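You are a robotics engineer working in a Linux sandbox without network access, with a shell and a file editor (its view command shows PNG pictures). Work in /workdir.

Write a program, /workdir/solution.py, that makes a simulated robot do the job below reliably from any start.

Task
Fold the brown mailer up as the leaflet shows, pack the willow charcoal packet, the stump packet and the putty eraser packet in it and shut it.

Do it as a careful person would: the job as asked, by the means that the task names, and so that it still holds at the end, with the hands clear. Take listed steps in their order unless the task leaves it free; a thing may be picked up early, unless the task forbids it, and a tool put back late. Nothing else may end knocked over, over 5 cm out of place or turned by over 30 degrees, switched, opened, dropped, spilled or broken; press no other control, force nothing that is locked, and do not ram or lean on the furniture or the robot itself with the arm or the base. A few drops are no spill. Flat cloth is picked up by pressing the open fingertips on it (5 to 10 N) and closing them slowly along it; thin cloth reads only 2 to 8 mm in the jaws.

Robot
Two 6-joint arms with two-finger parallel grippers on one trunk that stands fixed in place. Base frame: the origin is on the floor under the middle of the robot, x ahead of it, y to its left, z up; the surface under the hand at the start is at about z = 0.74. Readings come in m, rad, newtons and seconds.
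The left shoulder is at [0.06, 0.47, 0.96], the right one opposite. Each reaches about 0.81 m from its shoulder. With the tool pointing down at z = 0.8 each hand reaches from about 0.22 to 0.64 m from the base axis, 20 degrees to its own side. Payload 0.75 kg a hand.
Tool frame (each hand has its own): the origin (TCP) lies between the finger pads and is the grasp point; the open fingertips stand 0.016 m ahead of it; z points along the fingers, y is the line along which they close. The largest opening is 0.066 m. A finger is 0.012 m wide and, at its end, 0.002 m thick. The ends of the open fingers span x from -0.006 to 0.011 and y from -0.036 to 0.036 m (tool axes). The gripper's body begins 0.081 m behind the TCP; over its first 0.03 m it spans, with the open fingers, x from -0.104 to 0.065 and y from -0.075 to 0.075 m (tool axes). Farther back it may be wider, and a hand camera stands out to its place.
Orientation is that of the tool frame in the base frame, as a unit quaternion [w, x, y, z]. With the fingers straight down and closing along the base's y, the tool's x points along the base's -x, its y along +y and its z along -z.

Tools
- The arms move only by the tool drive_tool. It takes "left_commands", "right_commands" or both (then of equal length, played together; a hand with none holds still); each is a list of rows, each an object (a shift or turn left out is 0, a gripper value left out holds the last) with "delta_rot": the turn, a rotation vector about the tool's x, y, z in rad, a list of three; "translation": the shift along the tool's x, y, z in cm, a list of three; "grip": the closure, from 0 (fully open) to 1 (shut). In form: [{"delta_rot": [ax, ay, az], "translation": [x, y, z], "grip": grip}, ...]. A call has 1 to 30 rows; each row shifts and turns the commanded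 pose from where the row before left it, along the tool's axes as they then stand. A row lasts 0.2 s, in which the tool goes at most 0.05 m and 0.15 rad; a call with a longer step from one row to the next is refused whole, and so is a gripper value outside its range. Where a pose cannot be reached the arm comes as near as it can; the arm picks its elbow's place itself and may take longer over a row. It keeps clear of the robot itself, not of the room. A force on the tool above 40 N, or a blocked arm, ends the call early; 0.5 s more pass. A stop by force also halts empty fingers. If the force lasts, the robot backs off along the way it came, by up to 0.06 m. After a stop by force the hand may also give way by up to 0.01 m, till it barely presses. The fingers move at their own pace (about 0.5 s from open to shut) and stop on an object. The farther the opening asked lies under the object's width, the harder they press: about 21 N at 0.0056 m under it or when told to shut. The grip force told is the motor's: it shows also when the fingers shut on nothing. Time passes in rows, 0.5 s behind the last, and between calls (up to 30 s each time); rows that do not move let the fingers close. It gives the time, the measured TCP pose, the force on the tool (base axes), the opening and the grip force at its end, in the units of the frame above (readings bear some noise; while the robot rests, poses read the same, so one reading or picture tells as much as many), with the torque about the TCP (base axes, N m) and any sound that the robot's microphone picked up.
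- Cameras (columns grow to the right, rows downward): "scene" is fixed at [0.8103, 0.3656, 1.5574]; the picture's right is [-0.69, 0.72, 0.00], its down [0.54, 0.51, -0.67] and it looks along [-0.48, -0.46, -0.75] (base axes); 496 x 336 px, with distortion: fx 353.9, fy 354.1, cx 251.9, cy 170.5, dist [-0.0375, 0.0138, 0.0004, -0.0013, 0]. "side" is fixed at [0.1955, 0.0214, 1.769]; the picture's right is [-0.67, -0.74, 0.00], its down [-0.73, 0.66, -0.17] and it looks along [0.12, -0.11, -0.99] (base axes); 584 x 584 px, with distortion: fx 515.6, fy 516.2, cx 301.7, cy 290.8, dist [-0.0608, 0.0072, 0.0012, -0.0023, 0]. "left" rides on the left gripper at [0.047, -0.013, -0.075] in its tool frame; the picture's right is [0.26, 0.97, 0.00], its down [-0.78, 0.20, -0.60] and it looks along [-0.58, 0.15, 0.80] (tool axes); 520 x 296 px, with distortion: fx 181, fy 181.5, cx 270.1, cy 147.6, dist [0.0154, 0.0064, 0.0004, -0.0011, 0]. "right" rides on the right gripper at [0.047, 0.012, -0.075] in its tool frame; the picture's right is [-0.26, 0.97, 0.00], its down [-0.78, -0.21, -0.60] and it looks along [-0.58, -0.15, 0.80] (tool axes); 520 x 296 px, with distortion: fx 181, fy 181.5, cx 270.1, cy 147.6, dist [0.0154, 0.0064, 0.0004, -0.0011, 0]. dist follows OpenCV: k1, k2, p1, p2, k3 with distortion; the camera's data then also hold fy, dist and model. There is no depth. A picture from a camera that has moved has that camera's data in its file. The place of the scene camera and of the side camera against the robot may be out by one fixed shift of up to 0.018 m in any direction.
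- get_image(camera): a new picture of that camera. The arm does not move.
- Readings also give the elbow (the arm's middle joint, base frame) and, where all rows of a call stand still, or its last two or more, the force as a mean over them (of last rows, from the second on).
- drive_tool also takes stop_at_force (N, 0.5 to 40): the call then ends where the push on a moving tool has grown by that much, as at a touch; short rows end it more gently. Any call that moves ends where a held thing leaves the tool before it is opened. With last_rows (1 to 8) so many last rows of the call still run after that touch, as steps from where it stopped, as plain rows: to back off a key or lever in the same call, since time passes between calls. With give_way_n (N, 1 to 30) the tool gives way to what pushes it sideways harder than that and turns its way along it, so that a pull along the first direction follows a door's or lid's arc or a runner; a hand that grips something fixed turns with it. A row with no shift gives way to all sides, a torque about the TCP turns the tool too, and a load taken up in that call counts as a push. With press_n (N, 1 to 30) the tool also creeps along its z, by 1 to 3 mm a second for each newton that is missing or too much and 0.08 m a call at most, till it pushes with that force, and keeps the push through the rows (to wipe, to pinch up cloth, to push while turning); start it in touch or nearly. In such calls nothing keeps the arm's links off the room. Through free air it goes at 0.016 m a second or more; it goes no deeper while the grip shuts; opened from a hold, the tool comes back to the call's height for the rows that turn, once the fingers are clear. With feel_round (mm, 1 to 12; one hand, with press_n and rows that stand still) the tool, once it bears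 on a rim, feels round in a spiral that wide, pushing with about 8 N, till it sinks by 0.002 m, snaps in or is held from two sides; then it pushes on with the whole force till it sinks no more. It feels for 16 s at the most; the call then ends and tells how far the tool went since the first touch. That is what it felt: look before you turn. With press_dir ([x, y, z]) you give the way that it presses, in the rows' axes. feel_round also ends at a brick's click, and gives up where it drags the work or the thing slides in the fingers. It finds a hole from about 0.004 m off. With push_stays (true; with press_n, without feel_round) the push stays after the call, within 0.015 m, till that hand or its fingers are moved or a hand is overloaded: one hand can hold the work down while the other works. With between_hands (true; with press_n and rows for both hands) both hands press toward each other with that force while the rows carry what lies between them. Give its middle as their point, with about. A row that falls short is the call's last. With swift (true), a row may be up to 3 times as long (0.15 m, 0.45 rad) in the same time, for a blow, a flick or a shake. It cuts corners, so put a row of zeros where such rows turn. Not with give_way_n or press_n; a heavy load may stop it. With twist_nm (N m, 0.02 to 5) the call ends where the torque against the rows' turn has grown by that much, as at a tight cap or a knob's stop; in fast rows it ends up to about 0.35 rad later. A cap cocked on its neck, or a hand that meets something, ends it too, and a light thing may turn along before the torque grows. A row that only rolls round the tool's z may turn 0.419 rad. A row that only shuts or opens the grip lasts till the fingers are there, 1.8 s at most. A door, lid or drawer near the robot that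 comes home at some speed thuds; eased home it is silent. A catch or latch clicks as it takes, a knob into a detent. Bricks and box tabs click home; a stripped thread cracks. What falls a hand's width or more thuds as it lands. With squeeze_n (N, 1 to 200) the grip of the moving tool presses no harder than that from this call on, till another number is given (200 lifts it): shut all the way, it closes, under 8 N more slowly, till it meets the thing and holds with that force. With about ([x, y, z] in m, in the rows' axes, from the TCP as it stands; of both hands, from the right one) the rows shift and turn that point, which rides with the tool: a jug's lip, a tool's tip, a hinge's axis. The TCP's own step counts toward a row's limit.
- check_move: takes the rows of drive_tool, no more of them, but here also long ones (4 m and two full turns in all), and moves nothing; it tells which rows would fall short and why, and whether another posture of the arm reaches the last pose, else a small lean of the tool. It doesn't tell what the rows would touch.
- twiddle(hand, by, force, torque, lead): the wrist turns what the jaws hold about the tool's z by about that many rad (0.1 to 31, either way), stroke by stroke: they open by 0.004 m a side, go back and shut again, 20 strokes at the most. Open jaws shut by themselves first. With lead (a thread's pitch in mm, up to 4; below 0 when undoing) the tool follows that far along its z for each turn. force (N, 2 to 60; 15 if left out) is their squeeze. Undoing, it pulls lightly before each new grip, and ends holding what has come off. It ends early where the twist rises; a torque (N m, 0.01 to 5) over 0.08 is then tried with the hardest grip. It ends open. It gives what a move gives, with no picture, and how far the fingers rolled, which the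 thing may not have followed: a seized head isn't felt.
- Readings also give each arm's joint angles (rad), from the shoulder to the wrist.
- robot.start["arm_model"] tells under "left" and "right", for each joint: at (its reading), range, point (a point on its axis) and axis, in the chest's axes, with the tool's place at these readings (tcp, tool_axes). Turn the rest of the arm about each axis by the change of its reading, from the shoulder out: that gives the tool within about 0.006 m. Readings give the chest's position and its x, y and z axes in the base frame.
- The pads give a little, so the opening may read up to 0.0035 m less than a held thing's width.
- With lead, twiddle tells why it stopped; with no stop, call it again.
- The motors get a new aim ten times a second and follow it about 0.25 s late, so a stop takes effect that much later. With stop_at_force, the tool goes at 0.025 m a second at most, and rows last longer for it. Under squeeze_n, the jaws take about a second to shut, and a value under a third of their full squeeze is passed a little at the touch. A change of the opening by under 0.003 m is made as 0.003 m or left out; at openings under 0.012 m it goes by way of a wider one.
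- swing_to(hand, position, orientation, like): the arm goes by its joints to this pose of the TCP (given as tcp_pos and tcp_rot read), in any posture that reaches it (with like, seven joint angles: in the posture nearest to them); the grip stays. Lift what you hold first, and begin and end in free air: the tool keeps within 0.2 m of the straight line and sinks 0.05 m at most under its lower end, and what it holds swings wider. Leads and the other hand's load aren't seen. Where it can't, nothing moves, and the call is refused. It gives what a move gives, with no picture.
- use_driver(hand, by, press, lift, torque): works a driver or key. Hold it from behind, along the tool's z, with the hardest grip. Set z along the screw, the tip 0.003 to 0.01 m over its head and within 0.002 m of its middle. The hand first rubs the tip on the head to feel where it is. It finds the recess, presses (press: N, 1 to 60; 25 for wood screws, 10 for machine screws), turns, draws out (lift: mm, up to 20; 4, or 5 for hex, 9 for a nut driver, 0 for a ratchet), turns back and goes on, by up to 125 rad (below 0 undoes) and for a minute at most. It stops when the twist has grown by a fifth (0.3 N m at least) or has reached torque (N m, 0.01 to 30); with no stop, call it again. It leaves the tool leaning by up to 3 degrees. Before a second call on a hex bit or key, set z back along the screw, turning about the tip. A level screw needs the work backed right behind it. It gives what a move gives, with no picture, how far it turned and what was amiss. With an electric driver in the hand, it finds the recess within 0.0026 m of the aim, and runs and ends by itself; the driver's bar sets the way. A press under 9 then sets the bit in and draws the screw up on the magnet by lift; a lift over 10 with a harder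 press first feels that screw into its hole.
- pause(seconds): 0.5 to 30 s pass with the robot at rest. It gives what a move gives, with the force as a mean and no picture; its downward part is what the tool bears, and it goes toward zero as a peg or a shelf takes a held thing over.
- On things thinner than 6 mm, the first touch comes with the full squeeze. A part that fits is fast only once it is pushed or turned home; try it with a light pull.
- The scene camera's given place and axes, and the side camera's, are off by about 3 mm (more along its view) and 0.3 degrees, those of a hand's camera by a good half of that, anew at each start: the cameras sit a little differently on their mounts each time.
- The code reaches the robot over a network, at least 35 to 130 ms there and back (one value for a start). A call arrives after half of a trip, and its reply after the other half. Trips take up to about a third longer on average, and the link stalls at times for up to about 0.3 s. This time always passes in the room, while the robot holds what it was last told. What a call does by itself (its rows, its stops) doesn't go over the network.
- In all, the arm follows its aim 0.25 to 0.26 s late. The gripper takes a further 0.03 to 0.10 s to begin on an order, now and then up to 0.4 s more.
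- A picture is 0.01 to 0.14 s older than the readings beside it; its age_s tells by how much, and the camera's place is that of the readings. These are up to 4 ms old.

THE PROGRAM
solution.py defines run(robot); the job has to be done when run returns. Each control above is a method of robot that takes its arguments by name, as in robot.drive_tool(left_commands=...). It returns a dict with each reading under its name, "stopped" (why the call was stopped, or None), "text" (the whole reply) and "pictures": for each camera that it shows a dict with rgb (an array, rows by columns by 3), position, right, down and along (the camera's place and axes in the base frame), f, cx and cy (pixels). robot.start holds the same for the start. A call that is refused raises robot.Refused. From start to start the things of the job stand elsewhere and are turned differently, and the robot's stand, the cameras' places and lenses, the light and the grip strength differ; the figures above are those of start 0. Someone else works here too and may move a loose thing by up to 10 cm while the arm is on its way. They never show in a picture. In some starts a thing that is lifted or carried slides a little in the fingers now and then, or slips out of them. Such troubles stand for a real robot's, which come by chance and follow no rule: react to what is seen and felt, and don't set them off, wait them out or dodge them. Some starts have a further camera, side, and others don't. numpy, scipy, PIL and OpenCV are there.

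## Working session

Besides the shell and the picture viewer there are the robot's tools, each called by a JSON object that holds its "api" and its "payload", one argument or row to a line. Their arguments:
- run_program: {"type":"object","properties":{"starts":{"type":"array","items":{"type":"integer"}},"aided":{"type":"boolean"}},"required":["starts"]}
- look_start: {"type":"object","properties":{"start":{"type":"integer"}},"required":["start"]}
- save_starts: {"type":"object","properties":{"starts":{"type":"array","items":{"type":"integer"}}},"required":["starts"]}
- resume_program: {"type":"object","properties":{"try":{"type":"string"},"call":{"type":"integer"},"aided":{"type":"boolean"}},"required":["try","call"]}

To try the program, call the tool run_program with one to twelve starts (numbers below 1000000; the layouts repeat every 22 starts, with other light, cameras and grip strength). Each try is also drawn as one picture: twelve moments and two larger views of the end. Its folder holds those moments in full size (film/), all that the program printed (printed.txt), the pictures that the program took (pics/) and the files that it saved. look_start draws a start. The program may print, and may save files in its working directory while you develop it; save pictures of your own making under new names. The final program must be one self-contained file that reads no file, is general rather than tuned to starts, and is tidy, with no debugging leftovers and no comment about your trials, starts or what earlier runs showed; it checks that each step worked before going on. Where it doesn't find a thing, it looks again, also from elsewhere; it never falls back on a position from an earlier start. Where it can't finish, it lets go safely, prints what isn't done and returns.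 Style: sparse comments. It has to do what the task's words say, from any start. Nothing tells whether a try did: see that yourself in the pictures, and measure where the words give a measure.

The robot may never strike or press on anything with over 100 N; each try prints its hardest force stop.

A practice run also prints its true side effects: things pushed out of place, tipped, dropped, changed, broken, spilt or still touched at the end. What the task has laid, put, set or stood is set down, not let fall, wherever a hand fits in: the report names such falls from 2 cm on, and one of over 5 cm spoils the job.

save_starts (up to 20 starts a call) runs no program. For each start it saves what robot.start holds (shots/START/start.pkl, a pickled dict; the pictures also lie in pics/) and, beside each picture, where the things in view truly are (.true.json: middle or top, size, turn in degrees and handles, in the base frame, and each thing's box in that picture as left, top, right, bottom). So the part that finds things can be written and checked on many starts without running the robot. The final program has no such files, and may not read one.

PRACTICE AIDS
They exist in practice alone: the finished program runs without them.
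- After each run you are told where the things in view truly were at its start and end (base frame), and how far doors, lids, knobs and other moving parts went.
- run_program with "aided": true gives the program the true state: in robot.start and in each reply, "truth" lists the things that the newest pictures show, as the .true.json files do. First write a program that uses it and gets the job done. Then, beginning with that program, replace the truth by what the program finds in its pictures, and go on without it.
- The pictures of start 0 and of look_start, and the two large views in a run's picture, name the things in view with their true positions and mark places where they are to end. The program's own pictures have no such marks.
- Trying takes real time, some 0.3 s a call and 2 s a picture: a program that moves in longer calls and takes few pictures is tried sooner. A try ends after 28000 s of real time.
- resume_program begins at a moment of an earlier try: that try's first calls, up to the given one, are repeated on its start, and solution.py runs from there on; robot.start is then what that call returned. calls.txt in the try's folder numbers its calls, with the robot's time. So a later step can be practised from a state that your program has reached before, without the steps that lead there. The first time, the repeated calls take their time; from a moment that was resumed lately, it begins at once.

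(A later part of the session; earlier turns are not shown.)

```bash
cd /workdir && ls && wc -l src/*.py dev/*.py && cat src/core.py
```

```text
dev
old
pics
runs
shots
solution.py
src
start0
v
   268 src/core.py
   467 src/job.py
   123 src/model.py
   121 src/plan.py
   250 src/see.py
   416 src/steps.py
    36 dev/blank.py
    35 dev/blocks.py
    14 dev/cal1.py
    24 dev/cal2.py
    26 dev/cal3.py
    27 dev/cam.py
    96 dev/dry.py
     4 dev/edit.py
    32 dev/feas.py
   141 dev/harness.py
    29 dev/kin.py
   127 dev/lib.py
    14 dev/mont.py
    31 dev/opt.py
    39 dev/pinch.py
     7 dev/plans.py
    17 dev/relook.py
    40 dev/search.py
    18 dev/servo1.py
    20 dev/servo2.py
    36 dev/study.py
     7 dev/truth.py
    11 dev/views.py
    13 dev/vis.py
  2489 total
from contextlib import suppress
from functools import partial

import cv2
import numpy as np
from scipy.ndimage import gaussian_filter, map_coordinates
from scipy.optimize import least_squares, minimize
from scipy.spatial import ConvexHull, cKDTree
from scipy.spatial.transform import Rotation

# Lengths are in mm, angles in degrees, except joint angles (rad).
TABLE = 740.0
UP = np.array([0.0, 0.0, 1.0])
OPEN = 66.0
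FINGERTIP = np.array([4.0, 0.0, 16.0])
UPPER_ARM, ELBOW_SKEW, FOREARM, HAND = 305.85, 0.19595, 300.0, 199.7
FLANGE = np.array([[0.0, 0, 1], [0, 1, 0], [-1, 0, 0]])


class Trouble(Exception):
    pass


def turn(vector):
    return Rotation.from_rotvec(vector).as_matrix()


def turn_of(matrix):
    return Rotation.from_matrix(matrix).as_rotvec()


def spin(axis, angle):
    c, s, i, j = np.cos(angle), np.sin(angle), (axis + 1) % 3, (axis + 2) % 3
    R = np.zeros(np.shape(angle) + (3, 3))
    R[..., axis, axis], R[..., i, i], R[..., j, j], R[..., j, i], R[..., i, j] = 1, c, c, s, -s
    return R


rx, ry, rz = (partial(spin, axis) for axis in range(3))


def cos(degrees):
    return np.cos(np.radians(degrees))


def sin(degrees):
    return np.sin(np.radians(degrees))


def wrap(degrees, period=360):
    return (degrees + period / 2) % period - period / 2


def length(vectors):
    return np.linalg.norm(vectors, axis=-1)


def apply(R, vectors):
    return (R @ vectors[..., None])[..., 0]


def grid(*axes):
    return np.stack(np.meshgrid(*axes, indexing="ij"), -1).reshape(-1, len(axes))


def block(*spans, step=25):
    return grid(*[np.linspace(a, b, 2 + int((b - a) / step)) for a, b in spans])


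def cuboid(size, place, level):
    """The corners of a block at place (x, y, yaw) that lies level mm over the table."""
    return grid(*np.outer(size, [-0.5, 0.5])) @ rz(-np.radians(place[2])) + [place[0], place[1], TABLE + level + size[2] / 2]


def lean(azimuth, tilt, roll=0, skew=0):
    """Fingers tilted from straight down toward azimuth, and by skew to its left; roll 0 has the camera below."""
    azimuth, tilt, roll, skew = np.radians([azimuth, tilt, roll, skew])
    return rz(azimuth) @ ry(-tilt) @ rx(skew) @ np.diag([-1.0, 1, -1]) @ rz(roll)


def toward(R, way):
    """The unit vector along the jaws' line that points most nearly along way."""
    return R[:, 1] * np.sign(R[:, 1] @ way)


def fingers(opening):
    """Points on the two fingers, in the tool's axes from the point between the fingertips."""
    sections = ((0, -7, 7, 0, 2), (25, -14, 14, 2, 14), (50, -21, 20, 3, 28), (75, -28, 27, 5, 30))
    return [np.array([(x, s * (opening / 2 + y), -back) for back, x0, x1, y0, y1 in sections
                      for x in (x0, x1) for y in (y0, y1)]) for s in (1, -1)]


class Arm:
    """One arm, with its calibration. A pose is the point between the fingertips and the tool's orientation."""

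    def __init__(self, robot, name):
        self.robot, self.name, self.other = robot, name, None
        self.side = s = 1 if name == "left" else -1
        self.shoulder = np.array([60.0, 470.0 * s, 960.0])
        self.body = [block((-39, 21), (-75, 75), (-130, -97)), block((-36, 28), (-36, 36), (-230, -130), step=40),
                     block((-114, -59), (-25, 25), (-165, -100)), block((26, 61), (-13 * s - 18, -13 * s + 18), (-118, -88))]
        self.offsets, self.shift, self.mount = np.zeros(6), np.zeros(3), np.zeros(6)
        self.opening, self.holds, self.raised, self.clicks = OPEN, None, 0, 0
        self.heading, self.pressing, self.load, self.greys = np.zeros(6), False, np.zeros((0, 3)), []
        self.read(robot.start)
        self.sync()

    def read(self, reply):
        j, s = reply[self.name + "_joint angles"], -self.side
        self.q = np.array([s * j[0], j[1], j[3], s * j[4], j[5], s * j[6]])
        self.rounding = 1000 * np.array(reply[self.name + "_tcp_pos"]) - self.forward(self.q)[0]
        self.width = 1000 * reply[self.name + "_gripper_width"]

    def call(self, control, **arguments):
        try:
            reply = getattr(self.robot, control)(**arguments)
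        except self.robot.Refused as refusal:
            raise Trouble(f"{control} was refused: {refusal}")
        if "left_tcp_pos" in reply:
            self.read(reply)
            self.other.read(reply)
        self.clicks += "click" in reply["text"]
        return reply

    def sync(self):
        self.q_aim, self.bias = self.q.copy(), np.zeros(6)
        self.q_sent = self.q + self.lag(self.q)

    def anchor(self):
        """After a move through free air: takes up what is left between the hand and its aim."""
        self.q_aim, self.bias = self.q.copy(), self.q_sent - self.q - self.lag(self.q)

    def links(self, q):
        """The elbow, the wrist and the tool's orientation."""
        q = np.asarray(q).T
        upper = rz(q[0]) @ ry(q[1])
        fore = upper @ ry(q[2] - np.pi / 2)
        elbow = self.shoulder + upper @ ry(ELBOW_SKEW)[:, 2] * UPPER_ARM
        return elbow, elbow + fore[..., 0] * FOREARM, fore @ rx(q[3]) @ ry(q[4]) @ rx(q[5]) @ FLANGE

    def hand(self, opening):
        return np.vstack([*self.body, *fingers(opening), self.load])

    def cloud(self, q, opening):
        """Points on the hand and along the forearm, and how far the arm stands out round each."""
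        (p, R), (elbow, wrist, _), hand = self.pose(q), self.links(q + self.offsets), self.hand(opening)
        forearm = np.linspace(elbow, wrist, 7, axis=-2) + self.shift
        points = np.concatenate([hand @ np.swapaxes(R, -1, -2) + p[..., None, :], forearm], -2)
        return points, np.r_[np.zeros(len(hand)), np.full(7, 38)]

    def forward(self, q):
        _, wrist, R = self.links(q)
        return wrist + R[..., 2] * HAND, R

    def pose(self, q):
        p, R = self.forward(q + self.offsets)
        return p + self.shift + R @ FINGERTIP, R

    def now(self):
        p, R = self.pose(self.q)
        return p + self.rounding, R

    def aim(self):
        return self.pose(self.q_aim)

    def solve(self, p, R):
        """The joints for these poses, and how far they are inside the arm's limits."""
        w = p - self.shift - R @ (FINGERTIP + UP * HAND) - self.shoulder
        span = length(w)
        d = np.clip(span, 10, 605)
        q0 = np.arctan2(w[..., 1], w[..., 0])
        q1 = np.arccos(w[..., 2] / span) - ELBOW_SKEW - np.arccos((UPPER_ARM ** 2 + d * d - FOREARM ** 2) / (2 * UPPER_ARM * d))
        q2 = np.pi + ELBOW_SKEW - np.arccos((UPPER_ARM ** 2 + FOREARM ** 2 - d * d) / (2 * UPPER_ARM * FOREARM))
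        M = ry(np.pi / 2 - q1 - q2) @ rz(-q0) @ R @ FLANGE.T
        q = np.stack([q0, q1, q2, np.arctan2(M[..., 1, 0], -M[..., 2, 0]), np.arccos(np.clip(M[..., 0, 0], -1, 1)),
                      np.arctan2(M[..., 0, 1], M[..., 0, 2])], -1) - self.offsets
        a = np.degrees(np.moveaxis(q, -1, 0))
        return q, np.min([599 - span, (span - 160) / 2, 3 * (69.3 - a[1]), 174 - abs(a[3]), a[4] - 7, 125 - a[4], 174 - abs(a[5])], 0)

    def joints(self, p, R):
        q, slack = self.solve(p, R)
        if slack < 0:
            raise Trouble(f"the {self.name} arm cannot reach {np.round(p)}")
        return q

    def softness(self, p):
        """By how far the hand has to aim into the table at p to press with about 5 N."""
        return (length((p - self.shoulder)[:2]) / 240) ** 2

    def lag(self, q):
        """What friction and sag take from each joint, by the way it last went."""
        elbow, wrist = UPPER_ARM * np.sin(q[1] + ELBOW_SKEW) / 1000, FOREARM * np.sin(q[1] + q[2]) / 1000
        rising = np.array([2, 0.5 - 31 * elbow, 11 - 52 * wrist, 4.5, 2.6, 1])
        falling = np.array([-2, -14.5 - 93 * elbow, 3 - 80 * wrist, -4.5, -7.3, -1])
        return (rising + falling + self.heading * (rising - falling)) / 2000

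    def rows(self, q, opening):
        """The rows that bring the joints to q: one, or two where one would be too long."""
        self.heading = np.clip(self.heading + (q - self.q_aim) / 0.001, -1, 1)
        if self.pressing:
            self.heading[1] = 1
        start, self.q_aim, self.q_sent = self.q_sent, q, q + self.lag(q) + self.bias
        for count in (2, 3):
            p, R = self.forward(np.linspace(start, self.q_sent, count))
            back = np.swapaxes(R[:-1], 1, 2)
            shifts, turns = apply(back, np.diff(p, axis=0)), turn_of(back @ R[1:])
            if length(shifts).max() < 49 and length(turns).max() < 0.148:
                break
        rows = [{"translation": (shift / 10).tolist(), "delta_rot": twist.tolist()} for shift, twist in zip(shifts, turns)]
        if opening != self.opening:
            self.opening = opening
            rows[0]["grip"] = float(np.clip(1 - opening / OPEN, 0, 1))
        return rows

    def drive(self, joints, opening=None, **options):
        ahead = list(zip(joints, np.broadcast_to(self.opening if opening is None else opening, len(joints))))
        while ahead:
            rows = []
            while ahead and len(rows) < 29:
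                rows += self.rows(*ahead.pop(0))
            reply = self.call("drive_tool", **{self.name + "_commands": rows}, **options)
            (p, R), (p_aim, R_aim) = self.now(), self.aim()
            if reply["stopped"] or length(p - p_aim) > 25 or length(turn_of(R.T @ R_aim)) > 0.15:
                self.sync()
                raise Trouble(f"the {self.name} arm was held up: {reply['stopped']}")

    def play(self, poses, opening=None, **options):
        """One row for each pose."""
        joints = [self.joints(*pose) for pose in poses]
        if np.abs(np.diff([self.q_aim] + joints, axis=0)).max() > 0.7:
            raise Trouble(f"the {self.name} wrist would have to flip")
        self.drive(joints, opening, **options)

    def move(self, *way, step=25.0, opening=None, **options):
        """Straight lines through the poses of way, at step mm a row."""
        (p0, R0), poses = self.aim(), []
        for p, R in way:
            twist = turn_of(R0.T @ R)
            n = int(max(1, np.ceil(length(p - p0) / step - 1e-3), np.ceil(length(twist) / 0.11)))
            poses += [(p0 + (p - p0) * k / n, R0 @ turn(twist * k / n)) for k in range(1, n + 1)]
            p0, R0 = p, R
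        self.play(poses, opening, **options)

    def arc(self, way):
        """The rows that lead through the poses of way by the joints."""
        q0, joints = self.q_aim, []
        for pose in way:
            q = self.joints(*pose)
            p, R = self.forward(np.linspace(q0, q, 21))
            pace = max(length(np.diff(p, axis=0)).max() / 36, length(turn_of(np.swapaxes(R[:-1], 1, 2) @ R[1:])).max() / 0.125)
            joints += list(np.linspace(q0, q, 1 + int(np.ceil(max(20 * pace, np.abs(q - q0).max() / 0.25, 1))))[1:])
            q0 = q
        return np.array(joints)

    def jaws(self, opening, squeeze=200, rows=3):
        self.drive([self.q_aim] * rows, opening, squeeze_n=squeeze)

    def settle(self, within=1.5, tries=2):
        """Takes out what friction has left between the hand and its aim."""
        q_aim = self.q_aim
        for _ in range(tries):
            if length(self.now()[0] - self.pose(q_aim)[0]) > within:
                self.anchor()
                self.drive([q_aim] * 2)

    def wait(self, seconds):
        for _ in range(int(np.ceil(seconds / 30))):
            self.call("pause", seconds=seconds / np.ceil(seconds / 30))
```

```bash
cd /workdir && cat src/model.py
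```

```text
from core import *

# The blank, flat: u runs from the front wall to the lid, v to the left. Each panel has its
# parent, a point on its crease, the way in which it leaves that crease, and its outline.
CARD = 2.8


def both_halves(half):
    return half + [(u, -v) for u, v in half[::-1]]


def side_panels(name, s):
    ear = [(55, 85), (55, 133), (96, 133), (110.5, 110), (111, 85)]
    wing = [(118, 77.1), (118, 82), (125, 98), (137, 113), (150, 125), (162, 131.7), (187.7, 131.7), (207.5, 77.1)]
    return {f"{name} {panel}": (parent, (0, s * outline[0][1]), (0, s), [(u, s * v) for u, v in outline])
            for panel, parent, outline in (
                ("front ear", "front", [(-u, v) for u, v in ear]),
                ("back ear", "back", ear),
                ("wing", "lid", wing),
                ("outer", "base", [(-53, 88.3), (-53, 151.25), (53, 151.25), (53, 88.3)]),
                ("top", name + " outer", [(-51, 151.25), (-51, 158.1), (51, 158.1), (51, 151.25)]),
                ("inner", name + " top", [(-49, 158.1), (-46.5, 220), (46.5, 220), (49, 158.1)]))}


PANELS = {
    "base": (None, (0, 0), (1, 0), both_halves([(-51.5, 88.3), (51.5, 88.3)])),
    "front": ("base", (-51.5, 0), (-1, 0), both_halves([(-115, 85), (-51.5, 85)])),
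    "back": ("base", (51.5, 0), (1, 0), both_halves([(51.5, 85), (114.5, 85)])),
    "lid": ("back", (114.5, 0), (1, 0), both_halves([(114.5, 77.1), (214.3, 77.1)])),
    "tuck": ("lid", (214.3, 0), (1, 0), both_halves([(214.3, 72.3), (252, 72.3), (262, 69.6), (269, 62.3), (272, 52)])),
    **side_panels("left", 1), **side_panels("right", -1),
}
SWING = {"front": (0, 100), "back": (0, 100), "ear": (-18, 110), "outer": (0, 100), "inner": (0, 140), "lid": (-60, 100), "wing": (0, 120),
         "tuck": (0, 120)}
CORNER = np.array([118, 226])


def chart_blank():
    """Which panel covers each mm of the blank; and points along all edges, with panel and outward normal."""
    chart, edges = np.full((394, 453), -1, np.int32), []
    for i, (_, _, _, outline) in enumerate(PANELS.values()):
        outline = np.array(outline, np.float32)
        cv2.fillPoly(chart, [np.int32(np.round(outline + CORNER)[:, ::-1])], i)
        sense = np.sign(cv2.contourArea(outline, True))
        for a, b in zip(outline, np.roll(outline, -1, 0)):
            n, along = int(length(b - a) / 5), (b - a) / length(b - a)
            edges += [(i, *(a + (b - a) * (k + 0.5) / n), 0, sense * along[1], -sense * along[0], 0) for k in range(n)]
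    edges = np.array(edges)
    return chart, edges[:, 0].astype(int), edges[:, 1:4], edges[:, 4:]


CHART, EDGE_PANEL, EDGE_POINT, EDGE_NORMAL = chart_blank()


class Mailer:
    """Where the blank's base lies and how far each crease is folded."""

    def __init__(self, x, y, yaw, angles=None):
        self.x, self.y, self.yaw = self.place = np.array([x, y, yaw], float)
        self.angles = dict.fromkeys(PANELS, 0.0) if angles is None else dict(angles)
        self.axes = rz(np.radians(yaw))

    def folded(self, angles):
        return Mailer(*self.place, {**self.angles, **angles})

    def moved(self, place):
        return Mailer(*place, self.angles)

    def at(self, u, v, z=0.0):
        return np.array([self.x, self.y, TABLE]) + self.axes @ [u, v, z]

    def local(self, p):
        return (p - self.at(0, 0)) @ self.axes

    def middle(self, panel):
        return self.on(panel, *np.mean(PANELS[panel][3], axis=0))

    def lean(self, azimuth, tilt, roll=0, skew=0, side=1):
        return self.axes @ lean(side * azimuth, tilt, side * roll, side * skew)

    def frame(self, panel, known=None):
        """(R, t): the panel's point (u, v) of the flat blank, h over its middle plane, is at R (u, v, h) + t."""
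        parent, pivot, out, _ = PANELS[panel]
        if parent is None:
            return self.axes, self.at(0, 0, CARD / 2)
        R, t = known[parent] if known else self.frame(parent)
        angle, pivot = np.radians(self.angles[panel]), np.array([*pivot, 0.0])
        fold = ry(-angle * out[0]) if out[0] else rx(angle * out[1])
        return R @ fold, t + R @ (pivot - fold @ pivot)

    def frames(self):
        known = {}
        for panel in PANELS:
            known[panel] = self.frame(panel, known)
        return [np.array(part) for part in zip(*known.values())]

    def on(self, panel, u, v, h=0.0):
        R, t = self.frame(panel)
        return R @ [u, v, h] + t

    def edges(self):
        R, t = self.frames()
        return apply(R[EDGE_PANEL], EDGE_POINT) + t[EDGE_PANEL]

    def surface(self, step):
        cells = grid(*[np.arange(step // 2, n, step) for n in CHART.shape])
        panel = CHART[tuple(cells.T)]
        (R, t), cells, panel = self.frames(), cells[panel >= 0], panel[panel >= 0]
        return apply(R[panel][..., :2], cells - CORNER) + t[panel]

    def hit(self, origin, rays):
        """The panel that each ray meets first (-1 for none), and how far along."""
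        R, t = self.frames()
        start, way = (origin - t)[:, None] @ R, rays @ R
        depth = -start[..., 2] / np.where(way[..., 2] == 0, 1e-9, way[..., 2])
        cell = np.clip(start[..., :2] + depth[..., None] * way[..., :2] + CORNER + 0.5, 0, np.array(CHART.shape) - 1).astype(int)
        depth[(CHART[cell[..., 0], cell[..., 1]] != np.arange(len(R))[:, None]) | (depth <= 0)] = 1e6
        return np.where(depth.min(0) < 1e6, depth.argmin(0), -1), depth.min(0)


def spring_back(fold):
    """The angle at which a crease stays after a fold."""
    return max(0.0, 0.535 * (fold - 10.5))
```

```bash
cd /workdir && cat src/steps.py
```

```text
from model import *

# How each hand is held for a step: azimuth, tilt and roll as for the left side of the blank;
# for "roll" the roll, skew and place along the wall; for a hold the tilt and roll.
ATTITUDE = {
    "left": {"front ear": (-90, 45, 90), "back ear": (-75, 55, 90), "side": (-90, 42, -90), "roll": (90, 13, 0),
             "front": (40, 180), "lid": (65, 180), "tuck": (70, 180), "wing": (30, 0)},
    "right": {"front ear": (-100, 35, 60), "back ear": (-75, 55, 90), "side": (-90, 42, -90), "roll": (90, 15, 1),
              "front": (42, 0), "back": (70, 0), "lid": (70, 180), "wing": (30, 0)},
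}
HOLDS = {"front": (-96.5, 50, 40), "back": (95.5, 70, 85), "lid": (172, 50, 100), "tuck": (254, 40, 60), "wing": (170, 110, 45)}
# Place (u, v), skew and roll of the grip on an ear, with its wall flat and with its wall raised.
LOW_GRIP = {"back": (80, 113, 25, -90), "front": (78, 113, 10, -90)}
HIGH_GRIP = {"back": (87, 108, 39, 90), "front": (87, 108, 42, -90)}
CREASING = 30


def latched(side):
    angles = {"outer": 90, "top": 94, "inner": 85, "front ear": 89, "back ear": 89}
    return {"front": 90, "back": 90, **{f"{side} {panel}": angle for panel, angle in angles.items()}}


class Steps:
    """The moves that fold and pack the mailer, each from where the model has it."""

    fixed, watcher = frozenset(), None

    def note(self, *a, **k): pass
    tips = tab = tuck = note

    def expect(self, angles):
        self.box = self.box.folded(angles)

    def rise(self, arm, height=120, back=0):
        p, R = arm.aim()
        p = p - R[:, 2] * back
        arm.move((p, R), (np.r_[p[:2], max(p[2], TABLE + height)], R))

    def lift(self, holder, height):
        p, R = holder.aim()
        holder.move((p + UP * (height - holder.raised), R), step=6)
        holder.raised = height

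    def clasp(self, arm, panel, layers=1):
        if not CARD * layers - 2.1 < arm.width < 10:
            raise Trouble(f"the {arm.name} hand did not get hold of the {panel}")
        arm.holds, arm.raised = panel, 0

    def drag(self, shift):
        """Slides the flat blank with both fingertips on its base."""
        arm, box = self.left, self.box
        p, R = box.at(-20, 40), box.lean(0, 0)
        depth = 3 * arm.softness(p)
        self.travel(arm, (p + UP * 70, R), OPEN)
        arm.move((p + UP * 12, R))
        arm.anchor()
        arm.move((p - UP * depth, R), step=3)
        arm.move((p - UP * depth + shift, R), step=10)
        self.box = box.moved(box.place + 0.7 * shift)
        self.rise(arm)

    def pinch_ear(self, wall, tilt=2.4):
        """Starts the fold of a left ear that lies flat: one fingertip at its edge, the other on top, just past its crease."""
        arm, box = self.left, self.box
        R, inward = box.lean(-90, tilt, -90), -box.axes[:, 1]
        p = box.at(76 if wall == "back" else -76, 107.5)
        depth = 2.6 * arm.softness(p)
        self.travel(arm, (p + UP * 50, R), 58)
        arm.pressing = True
        arm.move((p + UP * 25, R), (p + UP * 8, R), step=9)
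        arm.anchor()
        arm.move((p + UP * 0.3, R), step=3)
        p[2] = arm.now()[0][2] - depth
        arm.move((p, R), step=3)
        arm.jaws(0, squeeze=7, rows=1)
        self.tips("squeezed")
        width, tip = arm.width, np.r_[arm.now()[0][:2], p[2] + 1] + toward(R, inward) * arm.width / 2

        def turned(a, lift=0):
            R = box.lean(-90, -a, -90)
            return tip + UP * lift - toward(R, inward) * width / 2, R

        top = max(a for a in range(25, 56, 5) if a == 25 or arm.solve(*turned(a))[1] > 3)
        arm.play([turned(a) for a in (*np.arange(1 - tilt, 4), 6, *range(10, top + 1, 5))])
        self.tips("turned")
        arm.pressing = False
        arm.play([turned(top, depth + 1), turned(top - 2, depth + 6)], [0, OPEN])
        arm.move(turned(top - 8, depth + 16), turned(15, 50), turned(10, 85), step=15)
        self.expect({f"left {wall} ear": spring_back(top + 6)})

    def on_ear(self, wall, angle, ear_angle, u, v, skew, roll):
        R, t = self.box.folded({wall: angle, f"left {wall} ear": ear_angle}).frame(f"left {wall} ear")
        g = 1 if wall == "back" else -1
        return R @ [g * u, v, 0] + t, R @ lean(-90 - g * skew, 90, roll)

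    def take_ear(self, wall, angle=45, grip=None):
        """Takes the wall's left ear by its faces, which brings it to angle."""
        arm, ear = self.left, f"left {wall} ear"
        p, R = self.on_ear(wall, self.box.angles[wall], angle, *(grip or LOW_GRIP[wall]))
        astride = p + toward(R, UP) * 36 * sin(self.box.angles[ear] - angle)
        astride[2] = max(astride[2], TABLE + 10.5)
        self.travel(arm, (astride - R[:, 2] * 60 + UP * 15, R), 22)
        arm.move((astride - R[:, 2] * 42, R))
        arm.anchor()
        arm.move((astride, R), step=8)
        self.tips("astride")
        arm.jaws(0, rows=1)
        arm.move((p, R), step=3)
        self.clasp(arm, ear)
        self.expect({ear: angle})
        self.note("ear held")

    def drop_ear(self):
        arm = self.left
        arm.jaws(30, rows=1)
        ear, arm.holds, (p, R) = arm.holds, None, arm.aim()
        p = p - toward(R, UP) * 5
        arm.move((p - R[:, 2] * 40, R), (p - R[:, 2] * 60 + self.box.axes[:, 1] * 50 + UP * 30, R))
        self.expect({ear: 25})

    def raise_wall(self, wall):
        """Turns the wall part of the way up by the ear that the left hand holds."""
        top = 84 if wall == "back" else 46
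        way = np.r_[np.linspace(0, top, 13)[1:], np.linspace(top, spring_back(top), 7)[1:]]
        self.left.move(*[self.on_ear(wall, a, 45, *LOW_GRIP[wall]) for a in way], step=15)
        self.expect({wall: spring_back(top - 6)})
        self.drop_ear()

    def fold_wall(self, wall, dwell=0):
        """Lays the wall right over by its left ear, so that it springs back to upright."""
        arm, ear, grip = self.left, f"left {wall} ear", HIGH_GRIP[wall]

        def bent(a):
            return np.interp(a, [0, 30, 60, 100, 155], [50, 40, 30, 0, -30])

        def grasp(a):
            p, R = self.on_ear(wall, a, bent(a), *grip)
            return p - UP * np.interp(a, [30, 90], [0, 1.5]), R

        start = self.box.angles[wall]
        self.take_ear(wall, bent(start), grip)
        arm.move(*[grasp(a) for a in np.linspace(start, 152, 24)[1:]], step=15)
        arm.wait(dwell)
        self.note("over")
        arm.move(*[grasp(a) for a in np.linspace(152, 90, 11)[1:]], step=15)
        arm.jaws(30, rows=1)
        arm.holds, (p, R) = None, arm.aim()
        arm.move((p - R[:, 2] * 40, R), (p - R[:, 2] * 60 + self.box.axes[:, 1] * 76, R))
        self.expect({wall: 86 if dwell else 73, ear: 3, f"right {wall} ear": -6})

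    def hold(self, arm, panel):
        """Takes a panel by its faces: the front wall from above, any other from the side."""
        box, kind = self.box.folded({"front": 92}) if "front" in self.fixed else self.box, panel.split()[-1]
        (tilt, roll), (u, v, depth), (R, t) = ATTITUDE[arm.name][kind], HOLDS[kind], box.frame(panel)
        p, R = R @ [u, v * arm.side, 0] + t, R @ ry(np.sign(u) * np.pi / 2) @ lean(-90 * arm.side, tilt, roll * arm.side)
        self.travel(arm, (p - R[:, 2] * (depth + 20) + UP * 50, R), 44)
        arm.move((p - R[:, 2] * depth, R))
        arm.anchor()
        arm.move((p, R), step=15)
        arm.jaws(0, rows=4)
        self.clasp(arm, panel)
        self.watcher = None

    def let_go(self, arm):
        arm.jaws(36)
        (p, R), depth = arm.aim(), HOLDS[arm.holds.split()[-1]][2]
        arm.holds = None
        arm.move((p - R[:, 2] * depth, R), (p - R[:, 2] * (depth + 20) + UP * 50, R))

    def carry(self, arm, angle=None, place=None):
        """Slides the box over the table, or turns the held panel, with the arm that holds it."""
        box, panel, (p, R), way = self.box, arm.holds, arm.aim(), []
        p, arm.raised = p - UP * arm.raised, 0
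        R0, t0 = box.frame(panel)
        new = np.r_[box.place if place is None else place, box.angles[panel] if angle is None else angle]
        for *place, angle in np.linspace(np.r_[box.place, box.angles[panel]], new, 9)[1:]:
            self.box = box.moved(place).folded({panel: angle})
            R1, t1 = self.box.frame(panel)
            way.append((R1 @ R0.T @ (p - t0) + t1, R1 @ R0.T @ R))
        arm.move(*way, step=10)

    def sweep_ear(self, arm, wall, dwell=CREASING):
        box, s = self.box, arm.side
        panel, g = f"{arm.name} {wall} ear", 1 if wall == "back" else -1
        R = box.lean(*ATTITUDE[arm.name][wall + " ear"], side=s)

        def push(a):
            return box.folded({panel: a}).on(panel, g * np.interp(a, [50, 95], [80, 66]), s * 122, -4), R

        p = push(-25)[0]
        away, clear = box.axes @ [0, s * 70, 45], box.axes @ [0, s * 100, 85]
        self.travel(arm, (p + clear, R), 0)
        arm.move((p + away, R), (p + away / 4, R))
        arm.anchor()
        arm.move((p, R), *[push(a) for a in range(-15, 151, 11)], step=8)
        arm.wait(dwell)
        self.note("ear")
        arm.move(*[push(a) for a in range(140, 49, -15)], step=10)
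        p = push(50)[0]
        arm.move((p + away, R), (p + clear, R))
        self.expect({panel: 85})

    def raise_side(self, arm):
        """The other hand lifts the box, so that a finger gets under the side's free edge and can turn it up."""
        box, s = self.box, arm.side
        inward, R = box.axes @ [0, -s, 0], box.lean(*ATTITUDE[arm.name]["side"], side=s)

        def hook(a, ahead=2.0):
            m = box.folded({arm.name + " outer": a})
            tip = m.on(arm.name + " inner", -25, s * 220, -1.4) + R[:, 2] * 22
            if a + box.angles[arm.name + " top"] + box.angles[arm.name + " inner"] > 48:
                tip = m.on(arm.name + " inner", -25, s * 198, -1.4)
            return tip + inward * ahead + toward(R, inward) * 22 + UP * max(0, TABLE + 7 - tip[2]), R

        p = hook(0, -34)[0]
        self.travel(arm, (p + UP * 110, R), 44)
        self.lift(arm.other, 26)
        arm.move((p + UP * 14, R))
        arm.anchor()
        arm.move((p, R), step=5)
        self.tips("before", arm)
        arm.move(hook(0), hook(10), step=6)
        self.lift(arm.other, 0)
        arm.move(*[hook(a) for a in np.linspace(12, 96, 22)], step=10)
        self.note("side up")
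        arm.move(*[hook(a) for a in range(88, 39, -8)], step=15)
        self.rise(arm, back=50)
        self.expect({arm.name + " outer": 42})

    def roll_side(self, arm):
        """One finger pushes the inner wall over and down, the other comes down outside, and the jaws close."""
        box, s = self.box, arm.side
        inward = box.axes @ [0, -s, 0]
        roll, skew, u = ATTITUDE[arm.name]["roll"]
        R = box.lean(-90, 0, roll, skew, side=s)

        def inner(p, opening=48):
            return p - toward(R, inward) * opening / 2, R

        def behind(a):
            return box.folded({arm.name + " outer": a}).on(arm.name + " inner", u, s * 200, -10)

        def outer(a, tilt=40, opening=64):
            R = box.lean(-90, tilt, roll, skew, side=s)
            return box.folded({arm.name + " outer": a}).on(arm.name + " outer", u, s * 138, -5) + toward(R, inward) * opening / 2, R

        start, rolled = box.angles[arm.name + " outer"], box.angles[arm.name + " top"] + box.angles[arm.name + " inner"]
        if rolled < 60:
            p = inner(behind(start) - inward * 34)[0]
            self.travel(arm, (p + UP * 70, R), 48)
            arm.move((p, R))
            arm.anchor()
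            arm.move(*[inner(behind(a)) for a in np.linspace(start, 84, 8)], step=10)
            arm.move(*[inner(box.at(u, s * (85 + 39 * cos(a)), 65 + 37 * sin(a))) for a in range(100, 181, 10)], step=6)
        else:
            p, tilted = outer(start - 25)
            self.travel(arm, (p + UP * 70, tilted), 64)
            arm.move((p, tilted))
            arm.anchor()
            arm.move(*[outer(a) for a in np.linspace(start - 25, 90, 7)], step=8)
            gaps = np.linspace(64, 48, 9)[1:]
            arm.play([outer(90, 2.5 * (w - 48), w) for w in gaps], gaps)
        arm.move(inner(box.at(u, s * 46, 20)), inner(box.at(u, s * 46, 9)), step=6)
        self.tab("down", arm)
        arm.settle(3.5, 1)
        self.tab("down", arm)
        gaps = np.arange(44, 15, -4)
        arm.play([inner(box.at(u, s * (92 - w), 9), w) for w in gaps], gaps, squeeze_n=15)
        p = box.at(u, s * 85.5, 9)
        arm.move((p, R), step=1, opening=0)
        arm.jaws(0, squeeze=21)
        self.tab("shut", arm)
        arm.jaws(0, squeeze=6, rows=1)
        arm.move(*[(p, box.lean(-90, -tilt, roll, skew, side=s)) for tilt in (3, 6, 9, 9)])
        self.tab("tilted", arm)
        arm.jaws(24, rows=1)
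        self.tab("open", arm)
        self.expect(latched(arm.name))
        strip = box.at(u, s * 84.5, 66)
        arm.move((p - R[:, 2] * 40, R), (strip + UP * 26, R))
        arm.move((strip + UP * 10, R), step=5, opening=5)
        arm.anchor()
        arm.pressing = True
        arm.move((strip - UP * (2 + 1.5 * arm.softness(p)), R), step=3)
        self.tab("pressed", arm)
        arm.pressing = False
        self.rise(arm, back=70)

    def bend_lid(self):
        """Bends the lid back, to make room for the hand."""
        arm, box = self.right, self.box
        R = box.lean(30, 40)

        def push(a):
            return box.folded({"lid": a}).on("lid", 190, -48, 3), R

        p = push(20)[0]
        self.travel(arm, (p - R[:, 2] * 70, R), 0)
        arm.move((p, R))
        arm.anchor()
        arm.move(*[push(a) for a in range(10, -86, -5)], step=12)
        self.note("lid back")
        arm.move(*[push(a) for a in range(-75, -14, 10)], (p - R[:, 2] * 70, R), step=15)
        self.expect({"lid": -40})

    def pick(self, p, R, width):
        arm = self.right
        arm.move((p + UP * 28, R))
        arm.anchor()
        arm.move((p, R), step=6)
        arm.settle(3, 1)
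        arm.jaws(0, squeeze=8, rows=1)
        if abs(arm.width - width) > 5:
            raise Trouble("the packet is not in the jaws as it should be")

    def set_down(self, p, R):
        arm = self.right
        over = np.r_[p[:2], TABLE + 100]
        arm.move((over, R), (over - UP * 15, R))
        arm.anchor()
        arm.move((p + UP * 10, R), (p, R), step=6)
        arm.settle(2)
        self.tips("down", arm)
        arm.jaws(arm.width + 8, rows=2)
        arm.load = arm.load[:0]
        arm.move((over + UP * 20, R), step=12)

    def put(self, level, tilt, roll):
        arm, box = self.right, self.box
        R = box.lean(90, tilt, roll)
        self.travel(arm, (box.at(-15, -170, 115), R))
        self.set_down(box.at(-3, 5, level + 7), R)
        arm.move((box.at(-15, -150, 135), R))

    def bend(self, arm, panel, angle):
        """Creases the tuck or a wing by its faces, while the other hand holds the lid."""
        self.hold(arm, panel)
        self.carry(arm, angle)
        self.tuck("over")
        self.carry(arm, spring_back(angle))
        self.let_go(arm)

    def fold_wing(self, arm, keep=False):
        """One finger sweeps the wing round while the other passes behind the lid; with keep, the jaws then hold both."""
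        box, s = self.box, arm.side
        panel, (tilt, roll), F = arm.name + " wing", ATTITUDE[arm.name]["lid"], box.frame("lid")[0]
        R, forward = F @ ry(np.pi / 2) @ lean(-90 * s, tilt, roll * s), F[:, 2]

        def push(a):
            give = 10 * cos(min(a, 110)) * forward - 9 * s * sin(a) * F[:, 1]
            return box.folded({panel: a}).on(panel, 172, s * 117, -3) + give - forward * 30, R

        p = push(0)[0] - forward * 25
        self.travel(arm, (p - R[:, 2] * 60 + UP * 50, R), 60)
        arm.move((p - R[:, 2] * 40, R), (p, R))
        arm.anchor()
        arm.move(*[push(a) for a in range(0, 91, 10)], step=8)
        self.tuck("wing 90")
        arm.move(*[push(a) for a in range(100, 131, 10)], step=8)
        self.tuck("wing 130")
        if keep:
            gaps = np.arange(56, 7, -4)
            heights = np.minimum(gaps - 2, (gaps + 8) * 30 / 68)
            arm.play([(box.on("lid", 172, s * (77 - np.sqrt(36 ** 2 - n ** 2)), n - w / 2), R) for w, n in zip(gaps, heights)], gaps)
            arm.jaws(0, rows=2)
            self.clasp(arm, "lid", layers=2)
            self.expect({panel: 172})
        else:
            arm.move(push(143), step=8)
            arm.wait(30)
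            self.note("wing")
            p = push(90)[0] + F[:, 1] * s * 40
            arm.move(push(125), push(110), (p, R), (p - R[:, 2] * 40 + UP * 50, R), step=12)
            self.expect({panel: 90})

    def fold_tuck(self):
        """One finger sweeps the tuck over and down, the other comes down behind the lid."""
        arm, box = self.left, self.box
        R, back = box.lean(-90, 0), box.axes[:, 0]

        def push(a):
            return box.folded({"tuck": a}).on("tuck", 257, 25, 4) + back * 30, R

        p = box.on("tuck", 257, 25, -30) + back * 30
        self.travel(arm, (p + UP * 70, R), 60)
        arm.move((p, R))
        arm.anchor()
        self.tuck("behind")
        for part in np.array_split(np.linspace(box.angles["tuck"], 125, 8), 2):
            arm.move(*[push(a) for a in part], step=8)
            self.tuck(part[-1])
        self.expect({"tuck": 125})
        gaps, p = np.arange(56, 39, -4), arm.aim()[0]
        arm.play([(p - back * (60 - w) / 2, R) for w in gaps], gaps)
        arm.holds, arm.raised = "lid", 0
        self.tuck("caged")

    def shut_lid(self):
        """Lowers the lid between the jaws till the tuck is inside the front wall, then presses it home."""
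        arm = self.left
        self.carry(arm, 56)
        self.tuck("tuck in")
        box, back = self.box, self.box.axes[:, 0]

        def press(a, w):
            R = box.lean(-90, 0, 0, np.interp(a, [60, 88], [29, -10]))
            return box.folded({"lid": a}).on("lid", 173, 25, -1.4) - toward(R, back) * w / 2, R

        arm.pressing = True
        for angles in np.array_split(np.arange(60, 99, 2), 4):
            gaps = np.interp(angles, [70, 80], [40, 56])
            arm.play([press(a, w) for a, w in zip(angles, gaps)], gaps)
            self.tuck(angles[-1])
        arm.pressing, arm.holds = False, None
        self.rise(arm, 170)
        self.expect({"lid": 90, "tuck": 90, "right wing": 100})
```

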